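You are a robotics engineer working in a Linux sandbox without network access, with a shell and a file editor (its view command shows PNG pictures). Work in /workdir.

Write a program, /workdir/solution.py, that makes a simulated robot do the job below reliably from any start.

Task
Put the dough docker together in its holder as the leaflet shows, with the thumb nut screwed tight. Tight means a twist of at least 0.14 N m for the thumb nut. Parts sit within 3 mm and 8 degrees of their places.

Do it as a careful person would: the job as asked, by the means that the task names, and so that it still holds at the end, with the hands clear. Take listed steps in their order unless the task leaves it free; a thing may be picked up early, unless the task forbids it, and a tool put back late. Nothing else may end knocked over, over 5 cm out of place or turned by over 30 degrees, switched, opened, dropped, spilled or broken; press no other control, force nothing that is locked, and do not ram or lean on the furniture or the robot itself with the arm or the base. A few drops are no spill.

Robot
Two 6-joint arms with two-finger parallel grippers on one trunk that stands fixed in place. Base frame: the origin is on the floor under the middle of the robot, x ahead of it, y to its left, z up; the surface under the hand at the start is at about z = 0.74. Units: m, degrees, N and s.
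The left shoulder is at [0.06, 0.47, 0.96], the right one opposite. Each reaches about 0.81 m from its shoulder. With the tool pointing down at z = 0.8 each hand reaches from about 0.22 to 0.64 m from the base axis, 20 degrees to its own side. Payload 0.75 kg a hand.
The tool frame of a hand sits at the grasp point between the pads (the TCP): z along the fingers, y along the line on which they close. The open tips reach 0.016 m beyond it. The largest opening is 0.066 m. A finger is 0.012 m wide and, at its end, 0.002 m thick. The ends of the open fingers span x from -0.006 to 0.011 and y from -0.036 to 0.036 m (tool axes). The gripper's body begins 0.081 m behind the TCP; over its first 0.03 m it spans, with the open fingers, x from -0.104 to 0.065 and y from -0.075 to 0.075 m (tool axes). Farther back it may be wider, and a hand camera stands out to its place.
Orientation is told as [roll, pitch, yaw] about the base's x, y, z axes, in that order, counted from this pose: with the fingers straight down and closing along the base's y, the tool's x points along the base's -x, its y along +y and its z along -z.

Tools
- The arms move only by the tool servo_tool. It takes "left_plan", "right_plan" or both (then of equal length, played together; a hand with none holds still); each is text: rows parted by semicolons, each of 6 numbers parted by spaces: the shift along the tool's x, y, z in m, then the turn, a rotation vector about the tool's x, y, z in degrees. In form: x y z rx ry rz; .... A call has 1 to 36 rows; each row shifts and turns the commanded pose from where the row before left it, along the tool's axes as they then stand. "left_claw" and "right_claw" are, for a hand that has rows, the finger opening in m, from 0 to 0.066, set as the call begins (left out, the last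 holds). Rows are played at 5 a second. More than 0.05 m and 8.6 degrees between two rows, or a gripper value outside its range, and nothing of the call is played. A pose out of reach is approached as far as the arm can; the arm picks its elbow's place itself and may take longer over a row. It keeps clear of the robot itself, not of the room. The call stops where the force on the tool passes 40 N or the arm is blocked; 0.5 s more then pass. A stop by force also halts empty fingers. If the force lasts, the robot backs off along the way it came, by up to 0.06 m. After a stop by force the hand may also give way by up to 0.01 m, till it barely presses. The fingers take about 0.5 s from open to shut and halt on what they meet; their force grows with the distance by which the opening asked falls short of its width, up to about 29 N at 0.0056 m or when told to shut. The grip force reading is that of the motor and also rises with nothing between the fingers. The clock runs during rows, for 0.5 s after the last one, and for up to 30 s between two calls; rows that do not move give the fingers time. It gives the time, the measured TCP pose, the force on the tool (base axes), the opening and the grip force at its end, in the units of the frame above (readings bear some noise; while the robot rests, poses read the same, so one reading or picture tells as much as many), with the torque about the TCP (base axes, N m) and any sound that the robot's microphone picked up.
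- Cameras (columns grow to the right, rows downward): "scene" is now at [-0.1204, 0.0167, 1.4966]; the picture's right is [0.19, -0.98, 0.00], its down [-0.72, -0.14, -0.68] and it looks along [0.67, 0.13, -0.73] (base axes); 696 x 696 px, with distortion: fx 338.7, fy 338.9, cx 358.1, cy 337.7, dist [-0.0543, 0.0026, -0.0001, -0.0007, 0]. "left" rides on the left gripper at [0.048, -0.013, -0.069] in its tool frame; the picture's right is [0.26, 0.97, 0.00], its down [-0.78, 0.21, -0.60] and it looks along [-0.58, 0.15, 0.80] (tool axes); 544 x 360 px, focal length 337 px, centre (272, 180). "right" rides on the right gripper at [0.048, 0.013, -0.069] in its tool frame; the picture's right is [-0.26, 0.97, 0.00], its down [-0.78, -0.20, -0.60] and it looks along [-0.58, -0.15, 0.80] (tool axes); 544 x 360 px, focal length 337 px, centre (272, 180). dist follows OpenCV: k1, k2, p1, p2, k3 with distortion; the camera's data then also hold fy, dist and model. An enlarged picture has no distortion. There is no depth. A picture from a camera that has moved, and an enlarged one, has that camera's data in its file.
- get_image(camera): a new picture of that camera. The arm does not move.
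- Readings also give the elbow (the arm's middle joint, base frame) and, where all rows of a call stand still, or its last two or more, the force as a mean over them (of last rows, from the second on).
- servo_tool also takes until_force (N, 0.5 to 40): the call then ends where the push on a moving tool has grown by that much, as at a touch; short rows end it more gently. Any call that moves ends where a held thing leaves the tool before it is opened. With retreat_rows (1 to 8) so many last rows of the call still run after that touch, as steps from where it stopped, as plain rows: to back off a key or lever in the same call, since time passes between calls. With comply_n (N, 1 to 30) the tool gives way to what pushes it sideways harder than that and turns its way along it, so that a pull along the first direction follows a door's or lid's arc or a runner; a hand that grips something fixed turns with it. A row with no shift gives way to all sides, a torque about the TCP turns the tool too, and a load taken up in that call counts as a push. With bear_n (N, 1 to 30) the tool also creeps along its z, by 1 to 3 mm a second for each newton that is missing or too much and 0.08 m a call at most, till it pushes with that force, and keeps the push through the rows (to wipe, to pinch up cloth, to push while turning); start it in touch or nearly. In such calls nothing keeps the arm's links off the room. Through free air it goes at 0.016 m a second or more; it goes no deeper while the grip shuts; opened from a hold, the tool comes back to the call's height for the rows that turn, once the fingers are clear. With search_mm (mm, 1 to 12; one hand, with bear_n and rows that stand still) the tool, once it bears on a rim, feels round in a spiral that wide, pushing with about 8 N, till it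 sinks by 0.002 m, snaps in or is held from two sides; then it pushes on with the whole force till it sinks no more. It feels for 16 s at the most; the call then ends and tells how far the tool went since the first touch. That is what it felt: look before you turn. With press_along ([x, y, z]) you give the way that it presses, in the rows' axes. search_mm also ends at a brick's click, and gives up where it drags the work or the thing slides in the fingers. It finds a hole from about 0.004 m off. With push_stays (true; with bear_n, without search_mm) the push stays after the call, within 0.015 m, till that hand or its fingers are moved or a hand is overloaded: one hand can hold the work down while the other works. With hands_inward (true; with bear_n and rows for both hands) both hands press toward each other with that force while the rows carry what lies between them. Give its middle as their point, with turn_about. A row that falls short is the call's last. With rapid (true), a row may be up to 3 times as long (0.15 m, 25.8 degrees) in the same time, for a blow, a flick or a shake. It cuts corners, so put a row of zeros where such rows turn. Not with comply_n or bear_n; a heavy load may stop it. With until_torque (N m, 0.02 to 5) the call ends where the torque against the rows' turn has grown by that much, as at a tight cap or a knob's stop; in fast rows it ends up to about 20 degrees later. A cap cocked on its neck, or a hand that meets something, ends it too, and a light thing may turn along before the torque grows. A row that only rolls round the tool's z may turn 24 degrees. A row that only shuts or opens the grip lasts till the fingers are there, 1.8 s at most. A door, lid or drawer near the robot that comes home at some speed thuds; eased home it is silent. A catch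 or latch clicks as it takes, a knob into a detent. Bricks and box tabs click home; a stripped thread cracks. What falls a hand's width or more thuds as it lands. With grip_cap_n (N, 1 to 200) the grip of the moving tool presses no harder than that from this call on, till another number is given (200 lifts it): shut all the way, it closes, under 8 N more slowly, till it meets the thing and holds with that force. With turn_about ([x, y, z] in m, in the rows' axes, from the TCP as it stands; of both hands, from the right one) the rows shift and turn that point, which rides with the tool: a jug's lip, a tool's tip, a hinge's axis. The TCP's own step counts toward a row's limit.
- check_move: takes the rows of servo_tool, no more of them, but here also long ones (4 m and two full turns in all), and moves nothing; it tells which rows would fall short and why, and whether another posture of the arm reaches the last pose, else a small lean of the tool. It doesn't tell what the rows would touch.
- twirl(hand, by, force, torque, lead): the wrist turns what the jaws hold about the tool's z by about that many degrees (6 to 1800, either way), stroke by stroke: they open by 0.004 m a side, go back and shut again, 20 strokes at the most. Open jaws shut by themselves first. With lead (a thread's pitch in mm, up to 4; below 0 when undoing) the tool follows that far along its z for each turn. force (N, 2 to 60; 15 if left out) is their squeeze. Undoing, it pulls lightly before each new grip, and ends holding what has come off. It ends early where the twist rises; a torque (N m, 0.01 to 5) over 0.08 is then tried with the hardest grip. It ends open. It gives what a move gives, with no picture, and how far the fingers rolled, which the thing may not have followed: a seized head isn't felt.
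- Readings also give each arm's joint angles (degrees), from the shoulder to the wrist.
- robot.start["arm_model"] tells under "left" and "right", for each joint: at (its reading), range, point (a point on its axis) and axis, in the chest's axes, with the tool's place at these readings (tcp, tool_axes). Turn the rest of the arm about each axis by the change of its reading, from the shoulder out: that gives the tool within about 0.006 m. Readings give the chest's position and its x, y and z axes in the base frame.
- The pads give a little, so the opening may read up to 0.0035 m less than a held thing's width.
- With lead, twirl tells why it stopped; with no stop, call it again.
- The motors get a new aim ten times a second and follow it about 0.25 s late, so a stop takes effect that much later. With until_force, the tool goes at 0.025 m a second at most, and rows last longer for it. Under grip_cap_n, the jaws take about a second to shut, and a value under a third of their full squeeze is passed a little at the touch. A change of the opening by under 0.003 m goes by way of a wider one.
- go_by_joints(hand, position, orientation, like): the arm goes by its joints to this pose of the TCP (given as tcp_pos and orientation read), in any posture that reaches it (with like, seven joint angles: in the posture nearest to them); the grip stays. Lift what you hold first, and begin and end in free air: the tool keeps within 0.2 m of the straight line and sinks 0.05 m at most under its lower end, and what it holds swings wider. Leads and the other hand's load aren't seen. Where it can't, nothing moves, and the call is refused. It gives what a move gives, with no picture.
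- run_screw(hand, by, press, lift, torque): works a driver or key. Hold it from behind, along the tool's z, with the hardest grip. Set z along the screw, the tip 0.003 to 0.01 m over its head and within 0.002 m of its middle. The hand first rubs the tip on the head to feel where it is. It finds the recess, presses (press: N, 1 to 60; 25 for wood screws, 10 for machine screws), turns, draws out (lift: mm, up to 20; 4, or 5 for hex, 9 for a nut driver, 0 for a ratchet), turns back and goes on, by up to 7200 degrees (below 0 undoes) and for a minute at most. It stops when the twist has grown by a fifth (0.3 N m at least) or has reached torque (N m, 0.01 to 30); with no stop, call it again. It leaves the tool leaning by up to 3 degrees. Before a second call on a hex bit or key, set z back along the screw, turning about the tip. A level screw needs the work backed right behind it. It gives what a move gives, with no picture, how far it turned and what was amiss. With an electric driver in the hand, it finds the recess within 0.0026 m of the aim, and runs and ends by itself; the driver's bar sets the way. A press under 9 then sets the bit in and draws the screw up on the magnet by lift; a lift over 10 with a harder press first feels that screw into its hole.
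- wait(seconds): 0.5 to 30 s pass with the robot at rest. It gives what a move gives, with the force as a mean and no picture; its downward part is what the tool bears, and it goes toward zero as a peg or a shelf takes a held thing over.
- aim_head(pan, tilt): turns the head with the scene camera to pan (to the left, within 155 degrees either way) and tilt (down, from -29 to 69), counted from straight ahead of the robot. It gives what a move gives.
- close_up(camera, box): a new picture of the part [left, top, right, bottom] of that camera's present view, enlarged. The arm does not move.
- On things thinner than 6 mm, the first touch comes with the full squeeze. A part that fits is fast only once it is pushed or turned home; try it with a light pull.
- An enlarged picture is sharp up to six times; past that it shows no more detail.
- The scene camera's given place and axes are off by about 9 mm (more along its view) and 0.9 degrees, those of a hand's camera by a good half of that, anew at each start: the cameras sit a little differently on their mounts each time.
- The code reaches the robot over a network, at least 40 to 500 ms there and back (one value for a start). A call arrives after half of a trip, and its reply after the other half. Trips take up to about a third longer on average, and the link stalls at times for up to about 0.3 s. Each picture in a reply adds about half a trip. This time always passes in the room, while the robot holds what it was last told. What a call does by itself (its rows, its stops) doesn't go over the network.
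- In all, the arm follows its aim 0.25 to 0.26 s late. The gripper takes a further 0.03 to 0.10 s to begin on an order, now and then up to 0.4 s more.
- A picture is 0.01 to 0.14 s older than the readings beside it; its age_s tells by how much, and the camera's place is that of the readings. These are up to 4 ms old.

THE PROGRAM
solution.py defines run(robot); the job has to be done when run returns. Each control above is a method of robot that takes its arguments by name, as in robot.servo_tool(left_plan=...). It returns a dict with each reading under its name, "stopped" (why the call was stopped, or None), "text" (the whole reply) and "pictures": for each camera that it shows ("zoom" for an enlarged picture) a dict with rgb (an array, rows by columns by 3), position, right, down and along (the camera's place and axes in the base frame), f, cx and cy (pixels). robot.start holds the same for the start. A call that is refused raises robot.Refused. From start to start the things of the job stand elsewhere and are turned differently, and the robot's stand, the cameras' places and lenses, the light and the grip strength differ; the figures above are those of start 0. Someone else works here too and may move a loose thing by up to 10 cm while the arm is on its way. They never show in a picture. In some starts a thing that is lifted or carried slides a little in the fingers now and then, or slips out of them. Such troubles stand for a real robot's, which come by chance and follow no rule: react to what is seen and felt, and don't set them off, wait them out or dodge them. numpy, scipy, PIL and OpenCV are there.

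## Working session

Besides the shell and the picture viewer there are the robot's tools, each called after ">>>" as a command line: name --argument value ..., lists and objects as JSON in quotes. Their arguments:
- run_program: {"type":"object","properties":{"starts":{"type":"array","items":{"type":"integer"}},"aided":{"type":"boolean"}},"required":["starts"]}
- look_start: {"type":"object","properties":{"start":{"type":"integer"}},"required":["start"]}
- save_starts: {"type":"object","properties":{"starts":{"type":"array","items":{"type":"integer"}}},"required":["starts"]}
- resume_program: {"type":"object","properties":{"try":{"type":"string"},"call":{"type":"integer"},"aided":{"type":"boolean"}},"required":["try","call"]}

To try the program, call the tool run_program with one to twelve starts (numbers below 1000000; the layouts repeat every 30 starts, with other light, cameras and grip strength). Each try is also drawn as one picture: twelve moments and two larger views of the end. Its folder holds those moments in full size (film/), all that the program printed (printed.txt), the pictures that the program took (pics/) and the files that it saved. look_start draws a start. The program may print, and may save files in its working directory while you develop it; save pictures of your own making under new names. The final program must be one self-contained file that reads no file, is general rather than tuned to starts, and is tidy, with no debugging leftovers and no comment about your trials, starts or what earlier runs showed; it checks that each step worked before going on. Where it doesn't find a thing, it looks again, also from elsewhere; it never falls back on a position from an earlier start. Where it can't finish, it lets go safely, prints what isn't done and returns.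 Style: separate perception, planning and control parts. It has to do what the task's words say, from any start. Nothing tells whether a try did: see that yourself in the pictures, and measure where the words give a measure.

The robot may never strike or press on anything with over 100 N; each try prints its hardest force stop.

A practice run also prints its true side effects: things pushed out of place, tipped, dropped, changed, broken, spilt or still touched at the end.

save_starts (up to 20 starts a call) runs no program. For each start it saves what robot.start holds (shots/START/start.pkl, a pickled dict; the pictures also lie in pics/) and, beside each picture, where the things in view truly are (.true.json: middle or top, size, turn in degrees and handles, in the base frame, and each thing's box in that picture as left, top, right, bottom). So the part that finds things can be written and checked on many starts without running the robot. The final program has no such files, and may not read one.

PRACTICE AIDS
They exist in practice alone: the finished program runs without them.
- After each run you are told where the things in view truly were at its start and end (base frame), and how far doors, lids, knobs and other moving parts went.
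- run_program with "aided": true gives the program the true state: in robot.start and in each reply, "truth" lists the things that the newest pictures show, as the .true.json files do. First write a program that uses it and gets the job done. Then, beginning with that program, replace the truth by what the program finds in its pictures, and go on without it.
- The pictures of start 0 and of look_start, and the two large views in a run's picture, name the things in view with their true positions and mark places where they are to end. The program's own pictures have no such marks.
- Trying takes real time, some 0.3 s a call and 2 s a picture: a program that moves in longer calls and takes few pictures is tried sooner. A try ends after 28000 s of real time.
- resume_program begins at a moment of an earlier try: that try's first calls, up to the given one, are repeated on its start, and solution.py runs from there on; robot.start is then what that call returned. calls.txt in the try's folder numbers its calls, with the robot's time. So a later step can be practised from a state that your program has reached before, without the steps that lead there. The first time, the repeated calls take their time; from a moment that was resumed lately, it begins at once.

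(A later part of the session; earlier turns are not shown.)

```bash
    def locate(self, kind, guess, doubt, yaw_known=True, hidden=None):
        """The pose of a part that lies within `doubt` of the guess, or None."""
        view, shape = self.close(guess.p, kind.radius + kind.height / 3 + doubt), part_shape(kind)
        hidden = hidden or behind_fingers

        def fitter(pose):
            return fit_outline([view], shape, kind.channel, pose, [doubt] * 3 + [0.07, 0.07, 0.2],
                               vec(2, 1.2, 0.7, 0.5, 0.5) * MM, hidden=hidden, tolerance=max(0.25 * MM, doubt / 40))

        ray = unit(guess.p - view.pose.p)
        yaws = [0] if yaw_known or not kind.period else np.arange(6) / 6 * kind.period
        guesses = [Pose(guess.p + k * doubt * ray, guess.R @ rot_z(yaw)) for k in (0, -0.6, 0.6) for yaw in yaws]
        fit = best_fit(slide_outline(view, shape, kind.channel, guesses, doubt, max(0.4 * MM, doubt / 20), hidden), fitter, 0.8)
        note("   fit", kind.name, round(fit.support, 2), fit.pose and (mm(fit.pose.p - guess.p), dg(fit.pose.axis[:2]), dg(wrap(fit.pose.yaw, kind.period or 0.001))), {k: round(v, 2) for k, v in fit.groups.items()})  #DEV
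        show(kind.name[-6:], view, shape, fit.pose, hidden, "%.2f" % fit.support)  #DEV
        return fit.pose if fit.support > RECOGNISED else None

    def locate_tip(self, guess, doubt, bare):
        """The pose of the axle's tip, which lies within `doubt` of the guess, or None."""
        view, shape = self.close(guess, 2 * AXLE_RADIUS + doubt), axle_shape(bare)

        def fitter(pose):
            return fit_outline([view], shape, "grey", pose, [doubt] * 3 + [0.05, 0.05, 0.001], vec(1, 0.6, 0.4, 0.4) * MM,
                               hidden=behind_fingers, tolerance=0.15 * MM)

        guesses = [Pose(guess + k * doubt * unit(guess - view.pose.p)) for k in (0, -0.5, 0.5)]
        fit = best_fit(slide_outline(view, shape, "grey", guesses, doubt, 0.25 * MM, behind_fingers, faint=3), fitter, 0.75)
        note("   tip", round(fit.support, 2), fit.pose and (mm(fit.pose.p), mm(fit.pose.p - guess), dg(fit.pose.axis[:2])), {k: round(v, 2) for k, v in fit.groups.items()})  #DEV
        show("tip", view, shape, fit.pose, behind_fingers, "%.2f" % fit.support)  #DEV
        return fit.pose if fit.support > RECOGNISED else None

    def trued(self, place, upright):
        """Where the readings will have a seen place once the fingers are there.

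        The hand truly leans some degrees against its readings, which shows in how upright things appear.
        """
        pivot = self.arm.pose.out(FINGER_END)
        return pivot + turn_between(upright, UP) @ (place - pivot)

''')
s=s.replace('''def zoom_box(''','''RECOGNISED = 0.5


def zoom_box(''')
s=s.replace('''def in_sight(''','''def behind(solid):
    """A test for the pixels that the fingers or that solid cover."""
    def covered(view, pixels):
        return behind_fingers(view, pixels) | inside_hull(view.project(solid.corners()), pixels)
    return covered


def in_sight(''')
open(p,'w').write(s)

p='dev/src/26_survey.py';s=open(p).read()
s=s.replace('''def on_table(view, kind, pose):
    """The upright pose on the table that lies on the same line of sight."""
    ray = pose.p - view.pose.p
    return Pose(view.pose.p + ray * (TABLE_Z + kind.height / 2 - view.pose.p[2]) / ray[2], rot_z(pose.yaw))''','''def on_table(view, pose, height=0.0):
    """The upright pose that lies on the same line of sight, so high above the table."""
    ray = pose.p - view.pose.p
    return Pose(view.pose.p + ray * (TABLE_Z + height - view.pose.p[2]) / ray[2], rot_z(pose.yaw))''')
s=s.replace("on_table(view, kind, guess)","on_table(view, guess, kind.height / 2)")
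a=s.index('            if fit.support > SPOTTED:')
s=s[:a]+'''            if fit.support > RECOGNISED:
                spotted.append((fit.support, Part(kind, on_table(view, fit.pose, kind.height / 2))))
    return spotted


def distinct(spotted):
    """The parts, the best seen first, without those that were spotted twice."""
    parts = []
    for _, part in sorted(spotted, key=lambda item: -item[0]):
        if all(norm(part.pose.p - other.pose.p) > 18 * MM for other in parts):
            parts.append(part)
    return parts
'''
s=s.replace("chart, parts = Chart(view, MM, 8 * MM), []","chart, spotted = Chart(view, MM, 8 * MM), []").replace('"""The parts that a view shows on the table, where the solids do not hide them."""','"""The parts that a view shows on the table where the solids do not hide them, each with its fit\'s support."""')
s=s.replace('''    return best_fit(slide_outline(view, holder_shape''','''    return best_fit(slide_outline(view, holder_shape''')
open(p,'w').write(s)
E
cat > dev/src/52_hand.py <<'E'


# ---- What a hand can do ------------------------------------------------------------------

GRIP_FORCE = 12.0


class Hand:
    """An arm with its camera and its planner. `load` is the part in its fingers, posed in the tool's frame."""

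    def __init__(self, link, name, world):
        self.name, self.world = name, world
        self.arm = Arm(link, name)
        self.camera = HandCamera(link, self.arm)
        self.planner = Planner(name, self.arm.kinematics, self.camera.mount)
        self.resting = vec(25 if name == "left" else -25, 0, 92, 0, 80, 0) * DEG
        self.load = self.grasp = None
        self.tip_offset = np.zeros(3)

    def travel_joints(self, goal, opening=None, without=None):
        if not self.arm.command_known:
            self.arm.synchronise()
        spheres = hand_spheres(max(self.arm.opening, opening or 0))
        if self.load:
            spheres = np.vstack([spheres, load_spheres(self.load)])
        way = self.planner.route(self.arm.joints, goal, spheres, self.world.solids(without))
        if way is None:
            raise Trouble(f"the {self.name} arm has no clear way")
        self.arm.go_through(way, opening=opening, rest=1)

    def travel(self, pose, opening=None, without=None):
        self.travel_joints(self.arm.kinematics.inverse(self.planner.within_reach(pose)), opening, without)

    def go(self, pose, speed=0.1, **options):
        self.arm.go_straight(self.planner.within_reach(pose), speed, **options)

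    def settle(self, pose, tolerance, point=FINGER_END):
        return self.arm.settle(self.planner.within_reach(pose), tolerance, point)

    def park(self):
        if np.abs(self.arm.joints - self.resting).max() > 5 * DEG:
            self.travel_joints(self.resting, None if self.load else FULL_OPENING)

    def see(self, part, doubt, yaw_known=True):
        """The part as the camera finds it near its supposed pose, or None."""
        seen = self.camera.locate(part.kind, part.pose, doubt, yaw_known)
        return seen and Part(part.kind, Pose(self.camera.trued(seen.p, seen.axis), seen.R))

    def find(self, part):
        """The part as seen from above it. If it lies elsewhere, the world is told where, or that it is gone."""
        seen = self.see(part, 16 * MM, yaw_known=False)
        if seen and norm((seen.pose.p - part.pose.p)[:2]) < 18 * MM:
            return seen
        self.world.parts.remove(part)
        for other in distinct(spot_parts(self.camera.whole(), self.world.fixtures())):
            if other.kind is part.kind and self.world.is_new(other):
                self.world.parts.append(other)
                raise Moved(f"a {part.kind.name} lies elsewhere")
        raise Trouble(f"a {part.kind.name} is not where it was")

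    def take(self, part, grasp):
        """Take a part from the table and lift it."""
        kind, rise = part.kind, near_rise(part.kind) * UP
        axes = tool_axes(grasp.heading, grasp.tilt)
        self.travel(grasp_pose(kind, part.pose.p, axes).shifted(rise + grasp.back), grasp_opening(kind), part)
        seen = self.find(part)
        at = grasp_pose(kind, seen.pose.p, levelled(axes, seen.pose.axis))
        try:
            self.settle(at.shifted(rise), 2.5 * MM)
            seen = self.see(seen, 5 * MM)
            if seen is None:
                raise Trouble(f"the {kind.name} can't be made out from close by")
            at = grasp_pose(kind, seen.pose.p, levelled(axes, seen.pose.axis))
            if norm(self.settle(at, 1 * MM)) > 3 * MM:
                raise Trouble(f"the fingers don't get down to the {kind.name}")
            self.close_on(seen)
            self.grasp = grasp
            self.world.parts.remove(part)
        finally:
            self.go(at.shifted(rise), 0.06)
            self.go(at.shifted(rise + grasp.back))

    def close_on(self, part, force=GRIP_FORCE):
        """Shut the fingers on a part that lies between them."""
        self.arm.grip(0, force, rest=5)
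        note("   grip", part.kind.name, mm(self.arm.opening), self.arm.reading("gripper_force"), self.arm.reading("force"))  #DEV
        if not self.holds(part.kind):
            self.arm.grip(grasp_opening(part.kind))
            raise Trouble(f"the fingers have not got the {part.kind.name}")
        held = self.arm.pose.inverse() @ part.pose
        self.load = Part(part.kind, Pose(held.p * vec(1, 0, 1), turn_between(held.axis, unit(held.axis * vec(1, 0, 1))) @ held.R))

    def holds(self, kind):
        return kind.grip_width - 4.5 * MM < self.arm.opening < 2 * kind.radius + 2 * MM

    def check_load(self):
        """See how the part sits in the fingers now."""
        kind, tool = self.load.kind, self.arm.pose
        for doubt in (4 * MM, 12 * MM) if self.holds(kind) else ():
            seen = self.camera.locate(kind, tool @ self.load.pose, doubt, yaw_known=doubt < 5 * MM)
            if seen:
                self.load = Part(kind, tool.inverse() @ seen)
                return
        raise Trouble(f"the {kind.name} has slipped")

    def let_go(self):
        self.arm.grip(min(grasp_opening(self.load.kind) + 4 * MM, FULL_OPENING), rest=3)
        self.load = None

    def holding(self, foot, axes):
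        """The tool's pose, turned about as `axes`, that stands the load on that point and along its axis."""
        axes = turn_between(axes @ self.load.pose.axis, foot.axis) @ axes
        return Pose(foot.p - axes @ self.load.foot, axes)

    def put_down(self, spot, placing):
        """Stand the load on the table."""
        kind = self.load.kind
        at = self.holding(Pose(vec(*spot[:2], TABLE_Z)), tool_axes(placing.heading, placing.tilt))
        rise = near_rise(kind) * UP
        self.travel(at.shifted(rise + placing.back))
        if not self.holds(kind):
            raise Trouble(f"the {kind.name} has slipped")
        self.go(at.shifted(rise))
        for height in np.arange(7, -11, -2.5) * MM:
            self.go(at.shifted(height * UP), 0.03, rest=1)
            note("   lower", mm(height), mm(self.arm.pose.p - at.p), self.arm.reading("force"))  #DEV
            if self.arm.push > TOUCHING - 2 and self.arm.pose.p[2] > at.p[2] + height + MM:
                break
        placed, here = self.arm.pose @ self.load.pose, self.arm.pose
        self.go(here, 0.03)
        self.let_go()
        self.go(here.shifted(rise), 0.06, rest=1)
        self.note_place(Part(kind, placed), 8 * MM, here.shifted(rise + placing.back))

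    def note_place(self, part, doubt, retreat):
        """Tell the world where a part has come to lie, and draw back from it."""
        seen = self.see(part, doubt, yaw_known=False)
        self.go(retreat)
        if seen is None:
            raise Trouble(f"the {part.kind.name} is not where it was left")
        self.world.parts.append(Part(part.kind, Pose(vec(*seen.pose.p[:2], TABLE_Z + part.kind.height / 2), rot_z(seen.pose.yaw))))

    def drag(self, part, drag):
        """Draw a part along the table with one fingertip on its middle."""
        rise = TOUCH_RISE * UP
        self.travel(drag.pose(touch_point(part)).shifted(rise + drag.back), FULL_OPENING, part)
        seen = self.find(part)
        at = drag.pose(touch_point(seen))
        try:
            self.settle(at.shifted(rise), 1.5 * MM, drag.corner)
            seen = self.see(seen, 5 * MM)
            if seen is None:
                raise Trouble(f"the {part.kind.name} can't be made out from close by")
            at = drag.pose(touch_point(seen))
            self.settle(at.shifted(rise / 2), 0.8 * MM, drag.corner)
        except Trouble:
            self.go(at.shifted(rise + drag.back))
            raise
        self.go(at.shifted(-2 * MM * UP), 0.02, rest=1)
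        note("   touch", mm(self.arm.pose.p - at.p), self.arm.reading("force"))  #DEV
        self.world.parts.remove(part)
        try:
            self.go(at.shifted(drag.shift - 2 * MM * UP), 0.03, rest=1)
            note("   dragged", mm(self.arm.pose.p - at.p - drag.shift), self.arm.reading("force"))  #DEV
        finally:
            at = self.arm.pose
            self.go(at.shifted(1.5 * rise), 0.04, rest=1)
        self.note_place(Part(part.kind, seen.pose.shifted(drag.shift)), 16 * MM, at.shifted(HOVER / 2 * UP))

    def sight_axle(self, kind, heading, tilt):
        """Find the axle's tip with the empty hand standing as it will with the part, and check the stack's top."""
        world, axes = self.world, tool_axes(heading, tilt)
        guess = world.tip + self.tip_offset
        bare = AXLE_TOP - stack_height(world.count)
        for attempt in range(3):
            goal = grasp_pose(kind, guess + (kind.height / 2 + 6 * MM) * UP, axes)
            if norm(self.arm.pose.p - goal.p) < 0.03 and norm(rotvec(self.arm.pose.R.T @ goal.R)) < 70 * DEG:
                self.go(goal, opening=FULL_OPENING, rest=1)
            else:
                self.travel(goal.shifted(15 * MM * UP), FULL_OPENING)
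                self.go(goal, rest=1)
            tip = self.camera.locate_tip(guess, 12 * MM if attempt < 2 else 20 * MM, bare)
            if tip and norm(tip.p - guess) < 5 * MM:
                break
            guess = tip.p if tip else guess + 4 * MM * radial(np.array(heading))
        if tip is None:
            raise Trouble("the axle's tip can't be made out")
        axis = self.check_stack(tip)
        place = self.camera.trued(tip.p, axis)
        self.tip_offset = place - world.tip
        note("   axle", mm(place), dg(axis[:2]), "q", dg(self.arm.joints))  #DEV
        return Pose(place, turn_between(UP, axis))

    def check_stack(self, tip):
        """See that the latest part has gone all the way down; give the axle's direction as that shows it."""
        if self.world.count == 0:
            return tip.axis
        kind = ASSEMBLY[self.world.count - 1]
        drop = AXLE_TOP - stack_height(self.world.count) + kind.height / 2
        axle = Solid(Pose(tip.p - (drop - kind.height / 2) / 2 * tip.axis, tip.R), vec(6 * MM, 6 * MM, (drop - kind.height / 2) / 2), True)
        top = self.camera.locate(kind, Pose(tip.p - drop * tip.axis, tip.R), 3 * MM + 0.06 * drop, False, behind(axle))
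        note("   stack", self.world.count, top and mm(norm(tip.p - top.p) - drop))  #DEV
        if top is None or abs(norm(tip.p - top.p) - drop) > 3 * MM + 0.03 * drop:
            raise Trouble(f"the {kind.name} does not show at its place on the axle")
        return unit(drop * (tip.p - top.p) + 0.04 ** 2 * top.axis)

    def set_on_tip(self, tip, axes, depth):
        """Bring the load over the axle and lower it by that depth; give the pose at which it meets the tip."""
        kind = self.load.kind
        self.travel(self.holding(tip, axes).shifted(25 * MM * UP))
        for attempt in range(4):
            self.check_load()
            if angle_between(axes @ self.load.pose.axis, tip.axis) > 20 * DEG:
                raise Trouble(f"the {kind.name} has turned in the fingers")
            seat = self.holding(tip, axes)
            self.settle(seat.shifted(3 * MM * UP), 0.7 * MM, self.load.foot)
            before = self.arm.push
            self.go(seat.shifted(-depth * UP), 0.025, rest=1)
            short = self.arm.pose.out(self.load.foot)[2] - (tip.p[2] - depth)
            note("   on tip", mm(self.arm.pose.out(self.load.foot) - tip.p), self.arm.reading("force"), before)  #DEV
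            if kind is NUT or short < 3 * MM or self.arm.push - before < 5:
                return seat
            self.go(seat.shifted(15 * MM * UP), 0.05, rest=1)
        raise Trouble(f"the {kind.name} does not go on the axle")

    def thread(self, tip, station):
        """Slide the load down the axle and let it go."""
        world, kind = self.world, self.load.kind
        axes = tool_axes(station.heading, station.tilt)
        if kind is WHEEL:
            axes = rot_z(wrap(world.holder.yaw - Pose(tip.p, axes @ self.load.pose.R).yaw, kind.period)) @ axes
        seat = self.set_on_tip(tip, axes, 8 * MM)
        room = AXLE_TOP - stack_height(world.count) - 3 * MM
        try:
            self.go(seat.shifted(-self.planner.guided_depth(seat.shifted(-self.tip_offset), room, world.fixtures()) * UP), 0.05)
            note("   down", mm(self.arm.pose.p - seat.p), self.arm.reading("force"), mm(self.arm.opening))  #DEV
        finally:
            self.let_go()
            world.count += 1
            self.go(seat.shifted(6 * MM * UP), 0.08)


def levelled(axes, upright):
    """Tool axes that stand to a seen upright direction as the given ones do to the vertical."""
    return turn_between(UP, upright) @ axes
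E
cat > dev/src/54_survey.py <<'E'


# ---- Looking over the table ----------------------------------------------------------------

class Surveyor:
    """Fills the world with what the head's camera and the hands' cameras show."""

    def __init__(self, link, world, hands):
        self.world, self.hands = world, hands
        self.scene = SceneCamera(link)

    def work(self, hand):
        """Get the other arm out of this one's way."""
        for other in self.hands.values():
            if other is not hand:
                other.park()
        return hand

    def find_holder(self):
        for pan in (0, 25, -25):
            self.scene.aim(pan * DEG)
            whole = self.scene.whole()
            guesses = holder_guesses(whole)
            fit = fit_holder(whole, guesses, 12 * MM, 0.015) if guesses else None
            note("holder", fit and (round(fit.support, 2), mm(fit.pose.p)))  #DEV
            if fit and fit.support > 0.6:
                return fit.pose
        raise Trouble("the holder is not to be seen")

    def anchor(self):
        """Find the holder and the leaflet, and bring the head's camera into line with the arms' readings."""
        world, scene = self.world, self.scene
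        scene.correction, world.holder = ORIGIN, None
        rough = self.find_holder()
        scene.aim(np.arctan2(rough.p[1], rough.p[0] + 0.1))
        whole = scene.whole()
        view = scene.close(whole, whole.project(rough.out(vec(80, 0, 80) * MM)), 0.16 * whole.scale(rough.p))
        seen, leaflet = fit_holder(view, [rough], 15 * MM, 0.012), fit_leaflet(whole, rough)
        note("anchor", round(seen.support, 2), round(leaflet.support, 2))  #DEV
        if seen.support < 0.6 or leaflet.support < 0.6:
            raise Trouble("the holder or its leaflet can't be made out")
        world.holder, world.leaflet = on_table(view, seen.pose), on_table(whole, leaflet.pose)
        try:
            place = self.holder_by_hand()
        except Trouble:
            world.holder = None
            raise
        world.holder = Pose(vec(*place[:2], TABLE_Z), world.holder.R)
        scene.correction = world.holder @ seen.pose.inverse()
        whole.pose = scene.correction @ whole.pose
        world.leaflet = on_table(whole, scene.correction @ leaflet.pose)
        note("holder", mm(world.holder.p), dg(world.holder.yaw), "leaflet", mm(world.leaflet.p), dg(world.leaflet.yaw))  #DEV

    def holder_by_hand(self):
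        """The holder's place as a hand finds it from above."""
        holder = self.world.holder
        marks = holder.out(vec(*itertools.product((-60, 80, 220), (-60, 60), (0,)), (0, 0, 193)) * MM)
        options = sorted(self.lookouts(holder.p), key=lambda option: norm((option[1].p - holder.p)[:2])
                         - in_sight(option[0].camera.outlook(option[1]), marks).mean())
        for hand, pose in options[:30:10]:
            self.work(hand).travel(pose, FULL_OPENING)
            seen = self.holder_in(hand.camera.whole())
            if seen:
                return hand.camera.trued(seen.p, seen.axis)
        raise Trouble("no hand finds the holder")

    def holder_in(self, view):
        """The holder's pose in a hand camera's view, or None."""
        holder = self.world.holder
        if in_sight(view, holder.out(vec((0, 0, 0), (80, 0, 0), (160, 0, 0)) * MM)).sum() < 2:
            return None
        guesses = [Pose(holder.p + k * UP, holder.R @ rot_z(yaw * DEG)) for k in (0, -0.015, 0.015) for yaw in (0, -5, 5)]
        fit = fit_holder(view, guesses, 0.06, 0.06)
        note("   holder by hand", round(fit.support, 2), fit.pose and (mm(fit.pose.p), dg(fit.pose.axis[:2])))  #DEV
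        show("holder", view, holder_shape, fit.pose, behind_fingers, "%.2f" % fit.support)  #DEV
        return fit.pose if fit.support > 0.58 else None

    def lookouts(self, middle):
        return [(hand, pose) for hand in self.hands.values() for pose in hand.planner.lookouts(middle, self.world.solids())]

    def table_points(self):
        """Places on the table at which a loose part may lie."""
        world = self.world
        x, y = np.meshgrid(np.arange(0.2, 0.78, 0.015), world.holder.p[1] + np.arange(-0.42, 0.39, 0.015))
        points = np.c_[x.ravel(), y.ravel(), np.full(x.size, TABLE_Z + 8 * MM)]
        return points[np.min([solid.distance(points) for solid in world.fixtures()], 0) > 12 * MM]

    def survey(self):
        """Find all loose parts: first with the head's camera, then with a hand's where that could not see."""
        world = self.world
        self.work(None)
        if world.holder is None:
            self.anchor()
            self.work(None)
        whole, points = self.scene.whole(), self.table_points()
        world.parts = []
        self.enter(distinct([item for view in self.scene.tiles(whole, points) for item in spot_parts(view, world.fixtures())]))
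        doubt = np.where(clearly_seen(whole, points, world.fixtures() + [DECK]), 0.03, 1.0)
        doubt *= np.exp(-np.maximum(np.linalg.norm(points - world.holder.p, axis=1) - 0.2, 0) / 0.15)
        for _ in range(8):
            note("survey", {kind.name: world.missing(kind) for kind in KINDS})  #DEV
            if all(world.missing(kind) <= 0 for kind in KINDS):
                return
            self.search(points, doubt)

    def search(self, points, doubt):
        """Look with a hand from where most of the doubtful places show, and lower the doubt about those."""
        world = self.world
        likeliest = np.argsort(-doubt * self.hands["left"].planner.random.uniform(0.5, 1, len(doubt)))[:200]
        hand, pose = max(self.lookouts(points[likeliest[0]]) + self.lookouts(world.holder.p)[::3], key=lambda option: doubt[likeliest] @ in_sight(
            option[0].camera.outlook(option[1]), points[likeliest], world.fixtures() + [DECK]))
        self.work(hand).travel(pose, FULL_OPENING)
        view = hand.camera.whole()
        seen = self.holder_in(view)
        if seen:
            view.pose, view.tool = [world.holder @ seen.inverse() @ pose for pose in (view.pose, view.tool)]
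        parts = distinct(spot_parts(view, world.fixtures()))
        offsets = [known.pose.p - part.pose.p for part in parts for known in world.parts
                   if known.kind is part.kind and norm(known.pose.p - part.pose.p) < 30 * MM]
        offset = np.median(offsets, 0) if offsets and not seen else 0
        self.enter([Part(part.kind, part.pose.shifted(offset)) for part in parts])
        doubt[clearly_seen(view, points, world.fixtures() + [DECK])] *= 0.05

    def enter(self, parts):
        for part in parts:
            if self.world.missing(part.kind) > 0 and self.world.is_new(part):
                self.world.parts.append(part)
                note("   +", part.kind.name, mm(part.pose.p))  #DEV


def clearly_seen(view, points, solids):
    """Which places show in the view with enough around them to make out a part."""
    return np.all([in_sight(view, points + 18 * MM * offset, solids) for offset in (0, EX, -EX, EY, -EY)], 0)
E
cat > dev/src/60_job.py <<'E'


# ======================================================================================
# The job
# ======================================================================================

class Job:
    """Takes one step after another, and looks over the table anew whenever one has not worked out."""

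    MOST_TROUBLES = 12

    def __init__(self, robot):
        self.link = Link(robot)
        self.world = World()
        self.hands = {name: Hand(self.link, name, self.world) for name in HANDS}
        self.surveyor = Surveyor(self.link, self.world, self.hands)
        self.strategy = Strategy(self.world, {name: hand.planner for name, hand in self.hands.items()})
        self.last_hand = None
        self.tight = False

    def hand(self, name):
        self.last_hand = name
        return self.surveyor.work(self.hands[name])

    def prepare(self):
        """Park the arms, and find each camera's place on its hand against a plain background."""
        for hand in self.hands.values():
            hand.arm.synchronise()
            calibrated = hand.camera.calibrate()
            hand.park()
            if not calibrated and not hand.camera.calibrate():
                raise Trouble(f"the {hand.name} camera does not show the fingers")

    def step(self):
        for part in self.world.parts:
            move = self.strategy.tidying(part)
            note("tidy", part.kind.name, mm(part.pose.p), move) if move else None  #DEV
            if isinstance(move, Drag):
                return self.hand(move.hand).drag(part, move)
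            if isinstance(move, Relay):
                self.hand(move.grasp.hand).take(part, move.grasp)
                return self.hand(move.grasp.hand).put_down(move.spot, move.placing)
        transfer = self.strategy.next_transfer(self.last_hand)
        if transfer is None:
            raise Trouble(f"there is no {ASSEMBLY[self.world.count].name} to be had")
        hand, station, kind = self.hand(transfer.grasp.hand), transfer.station, transfer.part.kind
        note("=== part", self.world.count, kind.name, mm(transfer.part.pose.p), hand.name, "heading", dg(transfer.grasp.heading), "tilt", dg(station.tilt), "station", dg(station.heading), dg(station.stroke), "cost", round(transfer.cost, 1))  #DEV
        if kind is NUT:
            return self.fit_nut(hand, transfer)
        tip = hand.sight_axle(kind, station.heading, station.tilt)
        hand.take(transfer.part, transfer.grasp)
        hand.thread(tip, station)

    def fit_nut(self, hand, transfer):
        station = transfer.station
        for share in (1, 0.5, 0):
            hand.sight_axle(NUT, station.heading - share * station.stroke, station.tilt)
        self.tight = True

    def recover(self):
        """Empty the hands and look over the table."""
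        for hand in self.hands.values():
            if hand.load and hand.holds(hand.load.kind):
                part = Part(hand.load.kind, hand.arm.pose @ hand.load.pose)
                relay = self.strategy.relay_with(part, replace(hand.grasp, cost=0))
                if relay is None:
                    raise Trouble(f"there is no place to put the {part.kind.name} down")
                hand.put_down(relay.spot, relay.placing)
            hand.load = None
        self.surveyor.survey()

    def do(self):
        self.prepare()
        troubles, stale = 0, True
        while not self.tight:
            try:
                if stale:
                    self.recover()
                stale = False
                self.step()
            except (Trouble, self.link.robot.Refused) as trouble:
                note("TROUBLE", trouble)  #DEV
                troubles += 1
                stale = not isinstance(trouble, Moved)
                if troubles == self.MOST_TROUBLES:
                    raise Trouble(str(trouble)) from trouble


def run(robot):
    job = Job(robot)
    job.do()
E
python3 - <<'E'
p='/workdir/dev/src/10_geometry.py';s=open(p).read()
s=s.replace('''    height: float
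    channel: str''','''    height: float
    grip_width: float
    channel: str''')
s=s.replace('14 * MM, 11 * MM, "red"','14 * MM, 11 * MM, 28 * MM, "red"').replace('10.5 * MM, 10 * MM, "blue"','10.5 * MM, 10 * MM, 21 * MM, "blue"').replace('28 * MM, 12 * MM, "grey"','28 * MM, 12 * MM, 34 * MM, "grey"').replace('15 * MM, 20 * MM, "grey"','15 * MM, 20 * MM, 29 * MM, "grey"')
s=s.replace('''    @property
    def solid(self):
        return Solid.post(self.pose.p - self.kind.height / 2 * UP, self.kind.radius, self.kind.height)
''','''    @property
    def foot(self):
        return self.pose.p - self.kind.height / 2 * self.pose.axis

    @property
    def solid(self):
        return Solid.post(self.foot, self.kind.radius, self.kind.height)
''')
s=s.replace('''    def fixtures(self''','''    def is_new(self, part):
        return all(norm(part.pose.p - known.pose.p) > part.kind.radius + known.kind.radius for known in self.parts)

    def fixtures(self''')
open(p,'w').write(s)
p='/workdir/dev/src/40_planning.py';s=open(p).read()
s=s.replace('''def load_spheres(kind, held):
    rim = radial(np.arange(12) * 30 * DEG) * (kind.radius - kind.height / 2)
    return np.c_[held.out(rim), np.full(12, kind.height / 2)]''','''def load_spheres(load):
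    rim = radial(np.arange(12) * 30 * DEG) * (load.kind.radius - load.kind.height / 2)
    return np.c_[load.pose.out(rim), np.full(12, load.kind.height / 2)]''')
open(p,'w').write(s)
p='/workdir/dev/src/50_control.py';s=open(p).read()
s=s.replace('''    """A step did not work out."""
''','''    """A step did not work out."""


class Moved(Trouble):
    """A part lies elsewhere than was thought, and its new place is known."""
''')
open(p,'w').write(s)
E
export OMP_NUM_THREADS=1; (python3 dev/t6.py 0 1 2 3 4 5 6 7 8 9 > /tmp/o1 2>&1 &  python3 dev/t6.py 10 11 12 13 14 15 16 17 18 19 > /tmp/o2 2>&1; wait); cat /tmp/o1 /tmp/o2 | cut -c1-260; python3 -m pyflakes --version
```

```text
0 [0.4  0.17] B[329. 199.] relay r35 c1.8 (1s) | S[280. -20.] relay r10 c0.9 (0s) 
      B0.2l20 W0.1l20 S0.1l20 W0.1l20 S0.1l20 W0.1l20 S0.3l25 W0.2l25 S0.9l25 W0.3l25 S1.2l30 W0.9l30 B3.4l30 N0.8l-20/180 4.3
1 [0.4  0.07] S[223.   8.] relay r-40 c1.0 (0s) | W[88. 81.] relay l35 c4.3 (0s) | S[249. -48.] relay r-15 c0.8 (0s) 
      B0.5r30 W0.1l20 S0.5r30 W0.1l20 S0.6r30 W0.1l20 S0.6r30 W0.1l20 S2.1l25 W0.3l25 W0.5l20 B0.8r25 N2.5l-30/180 4.3
2 [0.45 0.17] B[297.  77.] relay r10 c0.3 (0s) | S[132.  73.] DRAG l [-49.5  49.5] c4.7 (1s) | S[311. 207.] relay r40 c3.5 (1s) | B[195. 145.] relay r-40 c1.5 (0s) | N[61. 62.] DRAG l [-38.6  10.4] c1.2 (3s) | N[22.4 72.4] relay l-20 c0.9 (0s) 
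      B0.1l20 W0.1l20 S0.1l20 W0.1l20 S0.2l20 W0.1l20 S0.2l15 W0.1l20 S0.7l25 W0.2l25 S1.5l20 W0.5l25 B0.3l25 N0.1l5/180 7.4
3 [0.45 0.02] W[57. 81.] DRAG l [-67.6  18.1] c3.4 (2s) 
      B0.9r30 W0.6r30 S0.4r25 W0.1l20 S0.1l20 W0.1l20 S0.5l25 W0.1l20 S1.4r20 W0.1l20 S1.4r20 W3.4l40 B1.0r25 N4.4r-30/90 5.4
4 [ 0.5  -0.03] B[71. 98.] DRAG r [96.6 25.9] c3.1 (1s) | S[ 46. 145.] relay r-40 c3.5 (0s) 
      B0.3r25 W0.3r25 S0.3r25 W1.1l35 S0.3r25 W1.1l35 S0.4r25 W1.1l35 S1.3l35 W1.1l35 W1.1l35 B0.8r30 N3.1r-30/90 3.2
5 [ 0.4  -0.03] W[ 146. -189.] relay r-25 c2.0 (0s) 
      B0.1l25 W0.2l25 S0.2l25 W0.2l25 S0.1r20 W0.1r20 S0.2r15 W0.2r20 S0.3r15 W0.2l20 S1.4r15 W0.5l30 B2.5r35 N1.3r-10/135 4.0
6 [0.4  0.12] B[122.  49.] DRAG l [-34.6  20. ] c3.6 (2s) | B[87.4 69. ] relay l35 c1.1 (0s) | N[ -9. -57.] relay l-35 c1.7 (1s) 
      B0.1l20 W0.1l20 S0.4l25 W0.1l20 S2.3l35 W0.1l20 S1.9r35 W0.1l20 S2.2r35 W0.4l25 W0.7l15 B4.6r35 N0.0l0/180 5.9
7 [0.45 0.02]  
      B0.5r30 W0.4r30 S0.4r25 W0.4r30 S0.4r25 W0.2l25 S1.3r20 W0.2l20 S2.9r35 W0.1l20 S3.7r25 W4.7r25 B0.5r30 N3.1r-30/90 3.9
8 [ 0.4  -0.03]  
      B0.1r20 W0.3r20 S0.1r20 W0.3r25 S0.1r20 W0.2l25 S3.0r35 W0.1l25 S4.1r30 W0.2l25 W0.4l20 B0.2r25 N0.8r-10/135 3.3
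9 [0.45 0.07] W[ 94. 117.] DRAG r [38.6 10.4] c1.6 (2s) 
      B0.1l20 W0.1l20 S0.1l20 W0.1l20 S0.1l20 W0.1l20 S0.1l20 W0.1l20 S1.1r35 W0.5l25 S2.5l30 W2.7r35 B1.1r35 N1.1l-20/135 5.9
10 [0.4  0.12] S[  55. -179.] relay l-25 c0.8 (0s) | W[52. 73.] relay l25 c3.0 (0s) | S[108. -89.] relay l-20 c0.3 (1s) | N[118. 125.] relay l35 c0.8 (1s) 
      B2.0r35 W0.1l20 S0.1l20 W0.1l20 S0.1l20 W0.1l20 S0.1l20 W0.1l20 S0.4l20 W0.1l20 S2.5r35 W0.5l30 B1.9r35 N0.4l-10/180 5.7
11 [ 0.4  -0.13]  
      B0.3r20 W0.1r20 S0.1r20 W0.1r20 S0.1r20 W0.4r20 S0.2r20 W0.4r20 S0.7r25 W0.5r30 S0.9r20 W0.5r25 B1.1r30 N0.4r-5/180 3.0
12 [0.45 0.02] W[  2. 108.] relay l35 c0.5 (0s) | N[ 334. -184.] relay r20 c0.8 (1s) 
      B0.7r25 W0.4r30 S0.4r25 W0.1l20 S0.1l20 W0.1l20 S0.1l20 W0.1l20 S0.1l20 W0.2l25 W3.3l25 B2.0r35 N3.1r-30/90 4.5
13 [0.45 0.02] S[109.  58.] DRAG r [28.3 28.3] c4.7 (1s) | W[-19.  65.] DRAG l [-38.6  10.4] c0.5 (2s) 
      B0.7r25 W0.4r30 S0.4r25 W0.1l20 S0.4l30 W0.1l20 S0.4r25 W0.1l25 S0.5r25 W0.3l25 S2.8r35 W0.3l25 B2.3r30 N4.1r-30/90 6.7
14 [0.5  0.27] W[124.  84.] DRAG l [-38.6  10.4] c2.2 (1s) | W[85.4 94.4] relay l35 c1.1 (0s) | S[291. 117.] relay r-45 c3.2 (0s) | B[240.  49.] relay r-40 c1.6 (0s) 
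      B0.1l20 W0.1l20 S0.1l20 W0.1l20 S0.1l20 W0.1l20 S0.1l20 W0.1l20 S0.1l20 W0.1l20 S0.3l25 W0.7l25 B0.1l20 N0.0l0/180 5.3
15 [0.5  0.07] S[ 285. -115.] relay r0 c0.2 (1s) | S[286.   9.] relay r5 c0.1 (0s) | W[141. 121.] DRAG r [67.6 18.1] c3.1 (1s) | W[208.6 139.1] relay r30 c1.3 (0s) | S[ 309. -189.] relay r-5 c0.0 (0s) | B[38. 63.] DRAG l [-67.6  18.1] c5.2 (1s) | N[313.  57.] 
      B0.1l20 W0.1l20 S0.1l20 W0.1l20 S0.1l20 W0.1l25 S0.1l20 W0.1l20 S0.3l25 W0.6l30 S0.4l20 W1.2l35 B1.2l35 N2.0l-20/90 7.8
16 [0.45 0.02]  
      B0.6r25 W0.4r25 S0.4r25 W0.1l20 S0.4l25 W0.1l20 S0.4l25 W0.2l20 S1.4r20 W0.2l25 S4.5r30 W0.2l25 B1.1r30 N3.2r-30/90 2.9
17 [0.45 0.02] W[113.  70.] DRAG r [67.6 18.1] c1.9 (1s) | N[298.  38.] relay r0 c0.6 (1s) 
      B0.4r25 W0.5r25 S0.4r25 W0.5r30 S0.4r25 W0.2l25 S0.1l20 W0.2l25 S0.1l20 W1.3r25 S4.2r30 W1.9l35 B1.0r35 N2.2l-20/90 4.4
18 [0.4  0.07] B[193. -50.] relay r-30 c1.8 (1s) 
      B0.5r30 W0.1l20 S0.1l20 W0.1l20 S0.3l15 W0.1l20 S0.6r30 W0.1l20 W2.1l35 W2.3l35 B0.8r30 N2.4l-25/180 3.5
19 [0.45 0.12] B[-3. 51.] DRAG l [-10.4  38.6] c1.0 (2s) | S[ 330. -117.] relay r0 c0.6 (0s) | S[189.  62.] relay r35 c2.3 (0s) | N[345. -67.] relay r-5 c0.1 (1s) 
      B0.1l20 W0.1l20 S0.1l20 W0.1l20 S0.1l20 W0.1l20 S0.2l20 W0.1l20 S0.2l15 W0.1l20 S0.5l25 W1.6l35 B0.5l25 N0.1l0/180 6.6
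python3.13: No module named pyflakes
```

```bash
cd /workdir; ls dev dev/src runs; wc -l dev/src/*.py; cat dev/build.sh; cat dev/harness.py
```

```text
dev:
an5.py
ba.py
build.sh
dims.py
drawing.py
e1.py
e2.py
e3.py
e4.py
e5.py
fing.pkl
fing.py
fing2.py
harness.py
lib.py
meas.py
mont.py
plot.py
replay.py
scenecal0.pkl
src
sv.py
t1.py
t10.py
t11.py
t12.py
t13.py
t14.py
t15.py
t2.py
t3.py
t4.py
t5.py
t6.py
t7.py
t8.py
t9.py
texts.py
vis.py
x1.py
x2.py
x3.py
x4.py
x5.py
xcommon.py

dev/src:
10_geometry.py
20_outline.py
22_shapes.py
24_cameras.py
26_survey.py
40_planning.py
42_strategy.py
50_control.py
52_hand.py
54_survey.py
60_job.py

runs:
002_start0
003_start0
004_start0
005_start0
006_start0
007_start1
007_start3
008_start1
008_start3
009_start0
010_start0
011_start0
012_start14
013_start14
014_start14
015_start0
015_start1
015_start2
015_start3
015_start4
015_start5
015_start6
015_start7
015_start8
015_start9
  290 dev/src/10_geometry.py
  239 dev/src/20_outline.py
  115 dev/src/22_shapes.py
  157 dev/src/24_cameras.py
  131 dev/src/26_survey.py
  320 dev/src/40_planning.py
  139 dev/src/42_strategy.py
  176 dev/src/50_control.py
  245 dev/src/52_hand.py
  133 dev/src/54_survey.py
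   91 dev/src/60_job.py
 2036 total
#!/bin/bash
# build.sh "[experiment.py ...]" [RUN CALL] : dev build into solution.py
cd /workdir
cat dev/src/*.py $1 dev/harness.py > solution.py
if [ -n "$2" ]; then echo "RESUME = ('$2', $3)" >> solution.py; else echo "RESUME = None" >> solution.py; fi
python3 -m py_compile solution.py


# ---- DEV HARNESS ----
import pickle, glob, os, time as _time
np.set_printoptions(precision=4, suppress=True, linewidth=200)
cv2.setNumThreads(1)
_T = {"n": 0, "t": 0.0, "out": None, "truth": [], "arms": {}, "cmd": {}}
def note(*a):
    f = _T["out"] or open("trace.txt", "a")
    print(f"[{_T['n']:4d} {_T['t']:6.1f}]", *a, file=f, flush=True)
def mm(v): return np.round(np.asarray(v) / MM, 1)
def dg(v): return np.round(np.asarray(v) / DEG, 1)
def show(*a, **k): pass
_arm_init = Arm.__init__
def _registered(self, link, hand):
    _arm_init(self, link, hand); _T["arms"][hand] = self
Arm.__init__ = _registered
def _records(run_dir):
    f = open(run_dir + "/replies.pkl", "rb")
    while True:
        try: yield pickle.load(f)
        except EOFError: return
def _decoded(r):
    return {**r, "pictures": {c: {**p, "rgb": cv2.imdecode(p["rgb"], 1)} for c, p in r["pictures"].items()}}
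def _track(name, k, r):
    """Follow the recorded command, so that changed code resumes with the true one."""
    def pose(p, o): return Pose(vec(*p), Rotation.from_euler("xyz", o, degrees=True).as_matrix() @ TOOL_DOWN)
    for h, arm in _T["arms"].items():
        if name == "go_by_joints" and k["hand"] == h: _T["cmd"][h] = pose(k["position"], k["orientation"])
        elif name == "servo_tool" and h + "_plan" in k and h in _T["cmd"]:
            for row in k[h + "_plan"].split(";"):
                x = np.array(row.split(), float); _T["cmd"][h] = _T["cmd"][h] @ Pose(x[:3], turn(x[3:] * DEG))
            if r["stopped"] or "out of reach" in r["text"]: _T["cmd"][h] = pose(r[h + "_tcp_pos"], r[h + "_orientation"])
        else: continue
        arm.command = arm.kinematics.inverse(_T["cmd"][h])
class Recorder:
    def __init__(s, robot):
        s.robot, s.start, s.Refused = robot, robot.start, robot.Refused
        s.f = open("replies.pkl", "wb"); s.upto = 0
        if RESUME:
            s.old = _records(sorted(glob.glob("/workdir/runs/%s*" % RESUME[0]))[0]); s.upto = RESUME[1]
            s.start = _decoded(next(s.old)[2]); s.old_names = [e[0] for e in _records(sorted(glob.glob("/workdir/runs/%s*" % RESUME[0]))[0])][1:]
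        s.keep("start", {}, s.start)
    def keep(s, name, args, r):
        e = dict(r); e["pictures"] = {c: {**p, "rgb": cv2.imencode(".png", np.asarray(p["rgb"]))[1]} for c, p in r.get("pictures", {}).items()}
        pickle.dump((name, args, e), s.f); s.f.flush()
        if r.get("truth"): _T["truth"] = r["truth"]
    def __getattr__(s, name):
        def call(**k):
            _T["n"] += 1
            if _T["n"] <= s.upto:
                e = next(s.old); assert e[0] == name, ("DIVERGED", _T["n"], e[0], name)
                if isinstance(e[2], str):
                    pickle.dump(e, s.f); raise s.Refused(e[2])
                r, k = _decoded(e[2]), e[1]; _track(name, k, r)
            else:
                try: r = getattr(s.robot, name)(**k)
                except s.Refused as x:
                    pickle.dump((name, k, "refused: %s" % x), s.f); note("REFUSED", name, x); raise
            _T["t"] = r.get("time", _T["t"]); s.keep(name, k, r)
            for l in r["text"].split("\n"):
                if l.startswith("heard"): note(l)
            return r
        return call
_run = run
def run(robot):
    _run(Recorder(robot))
```

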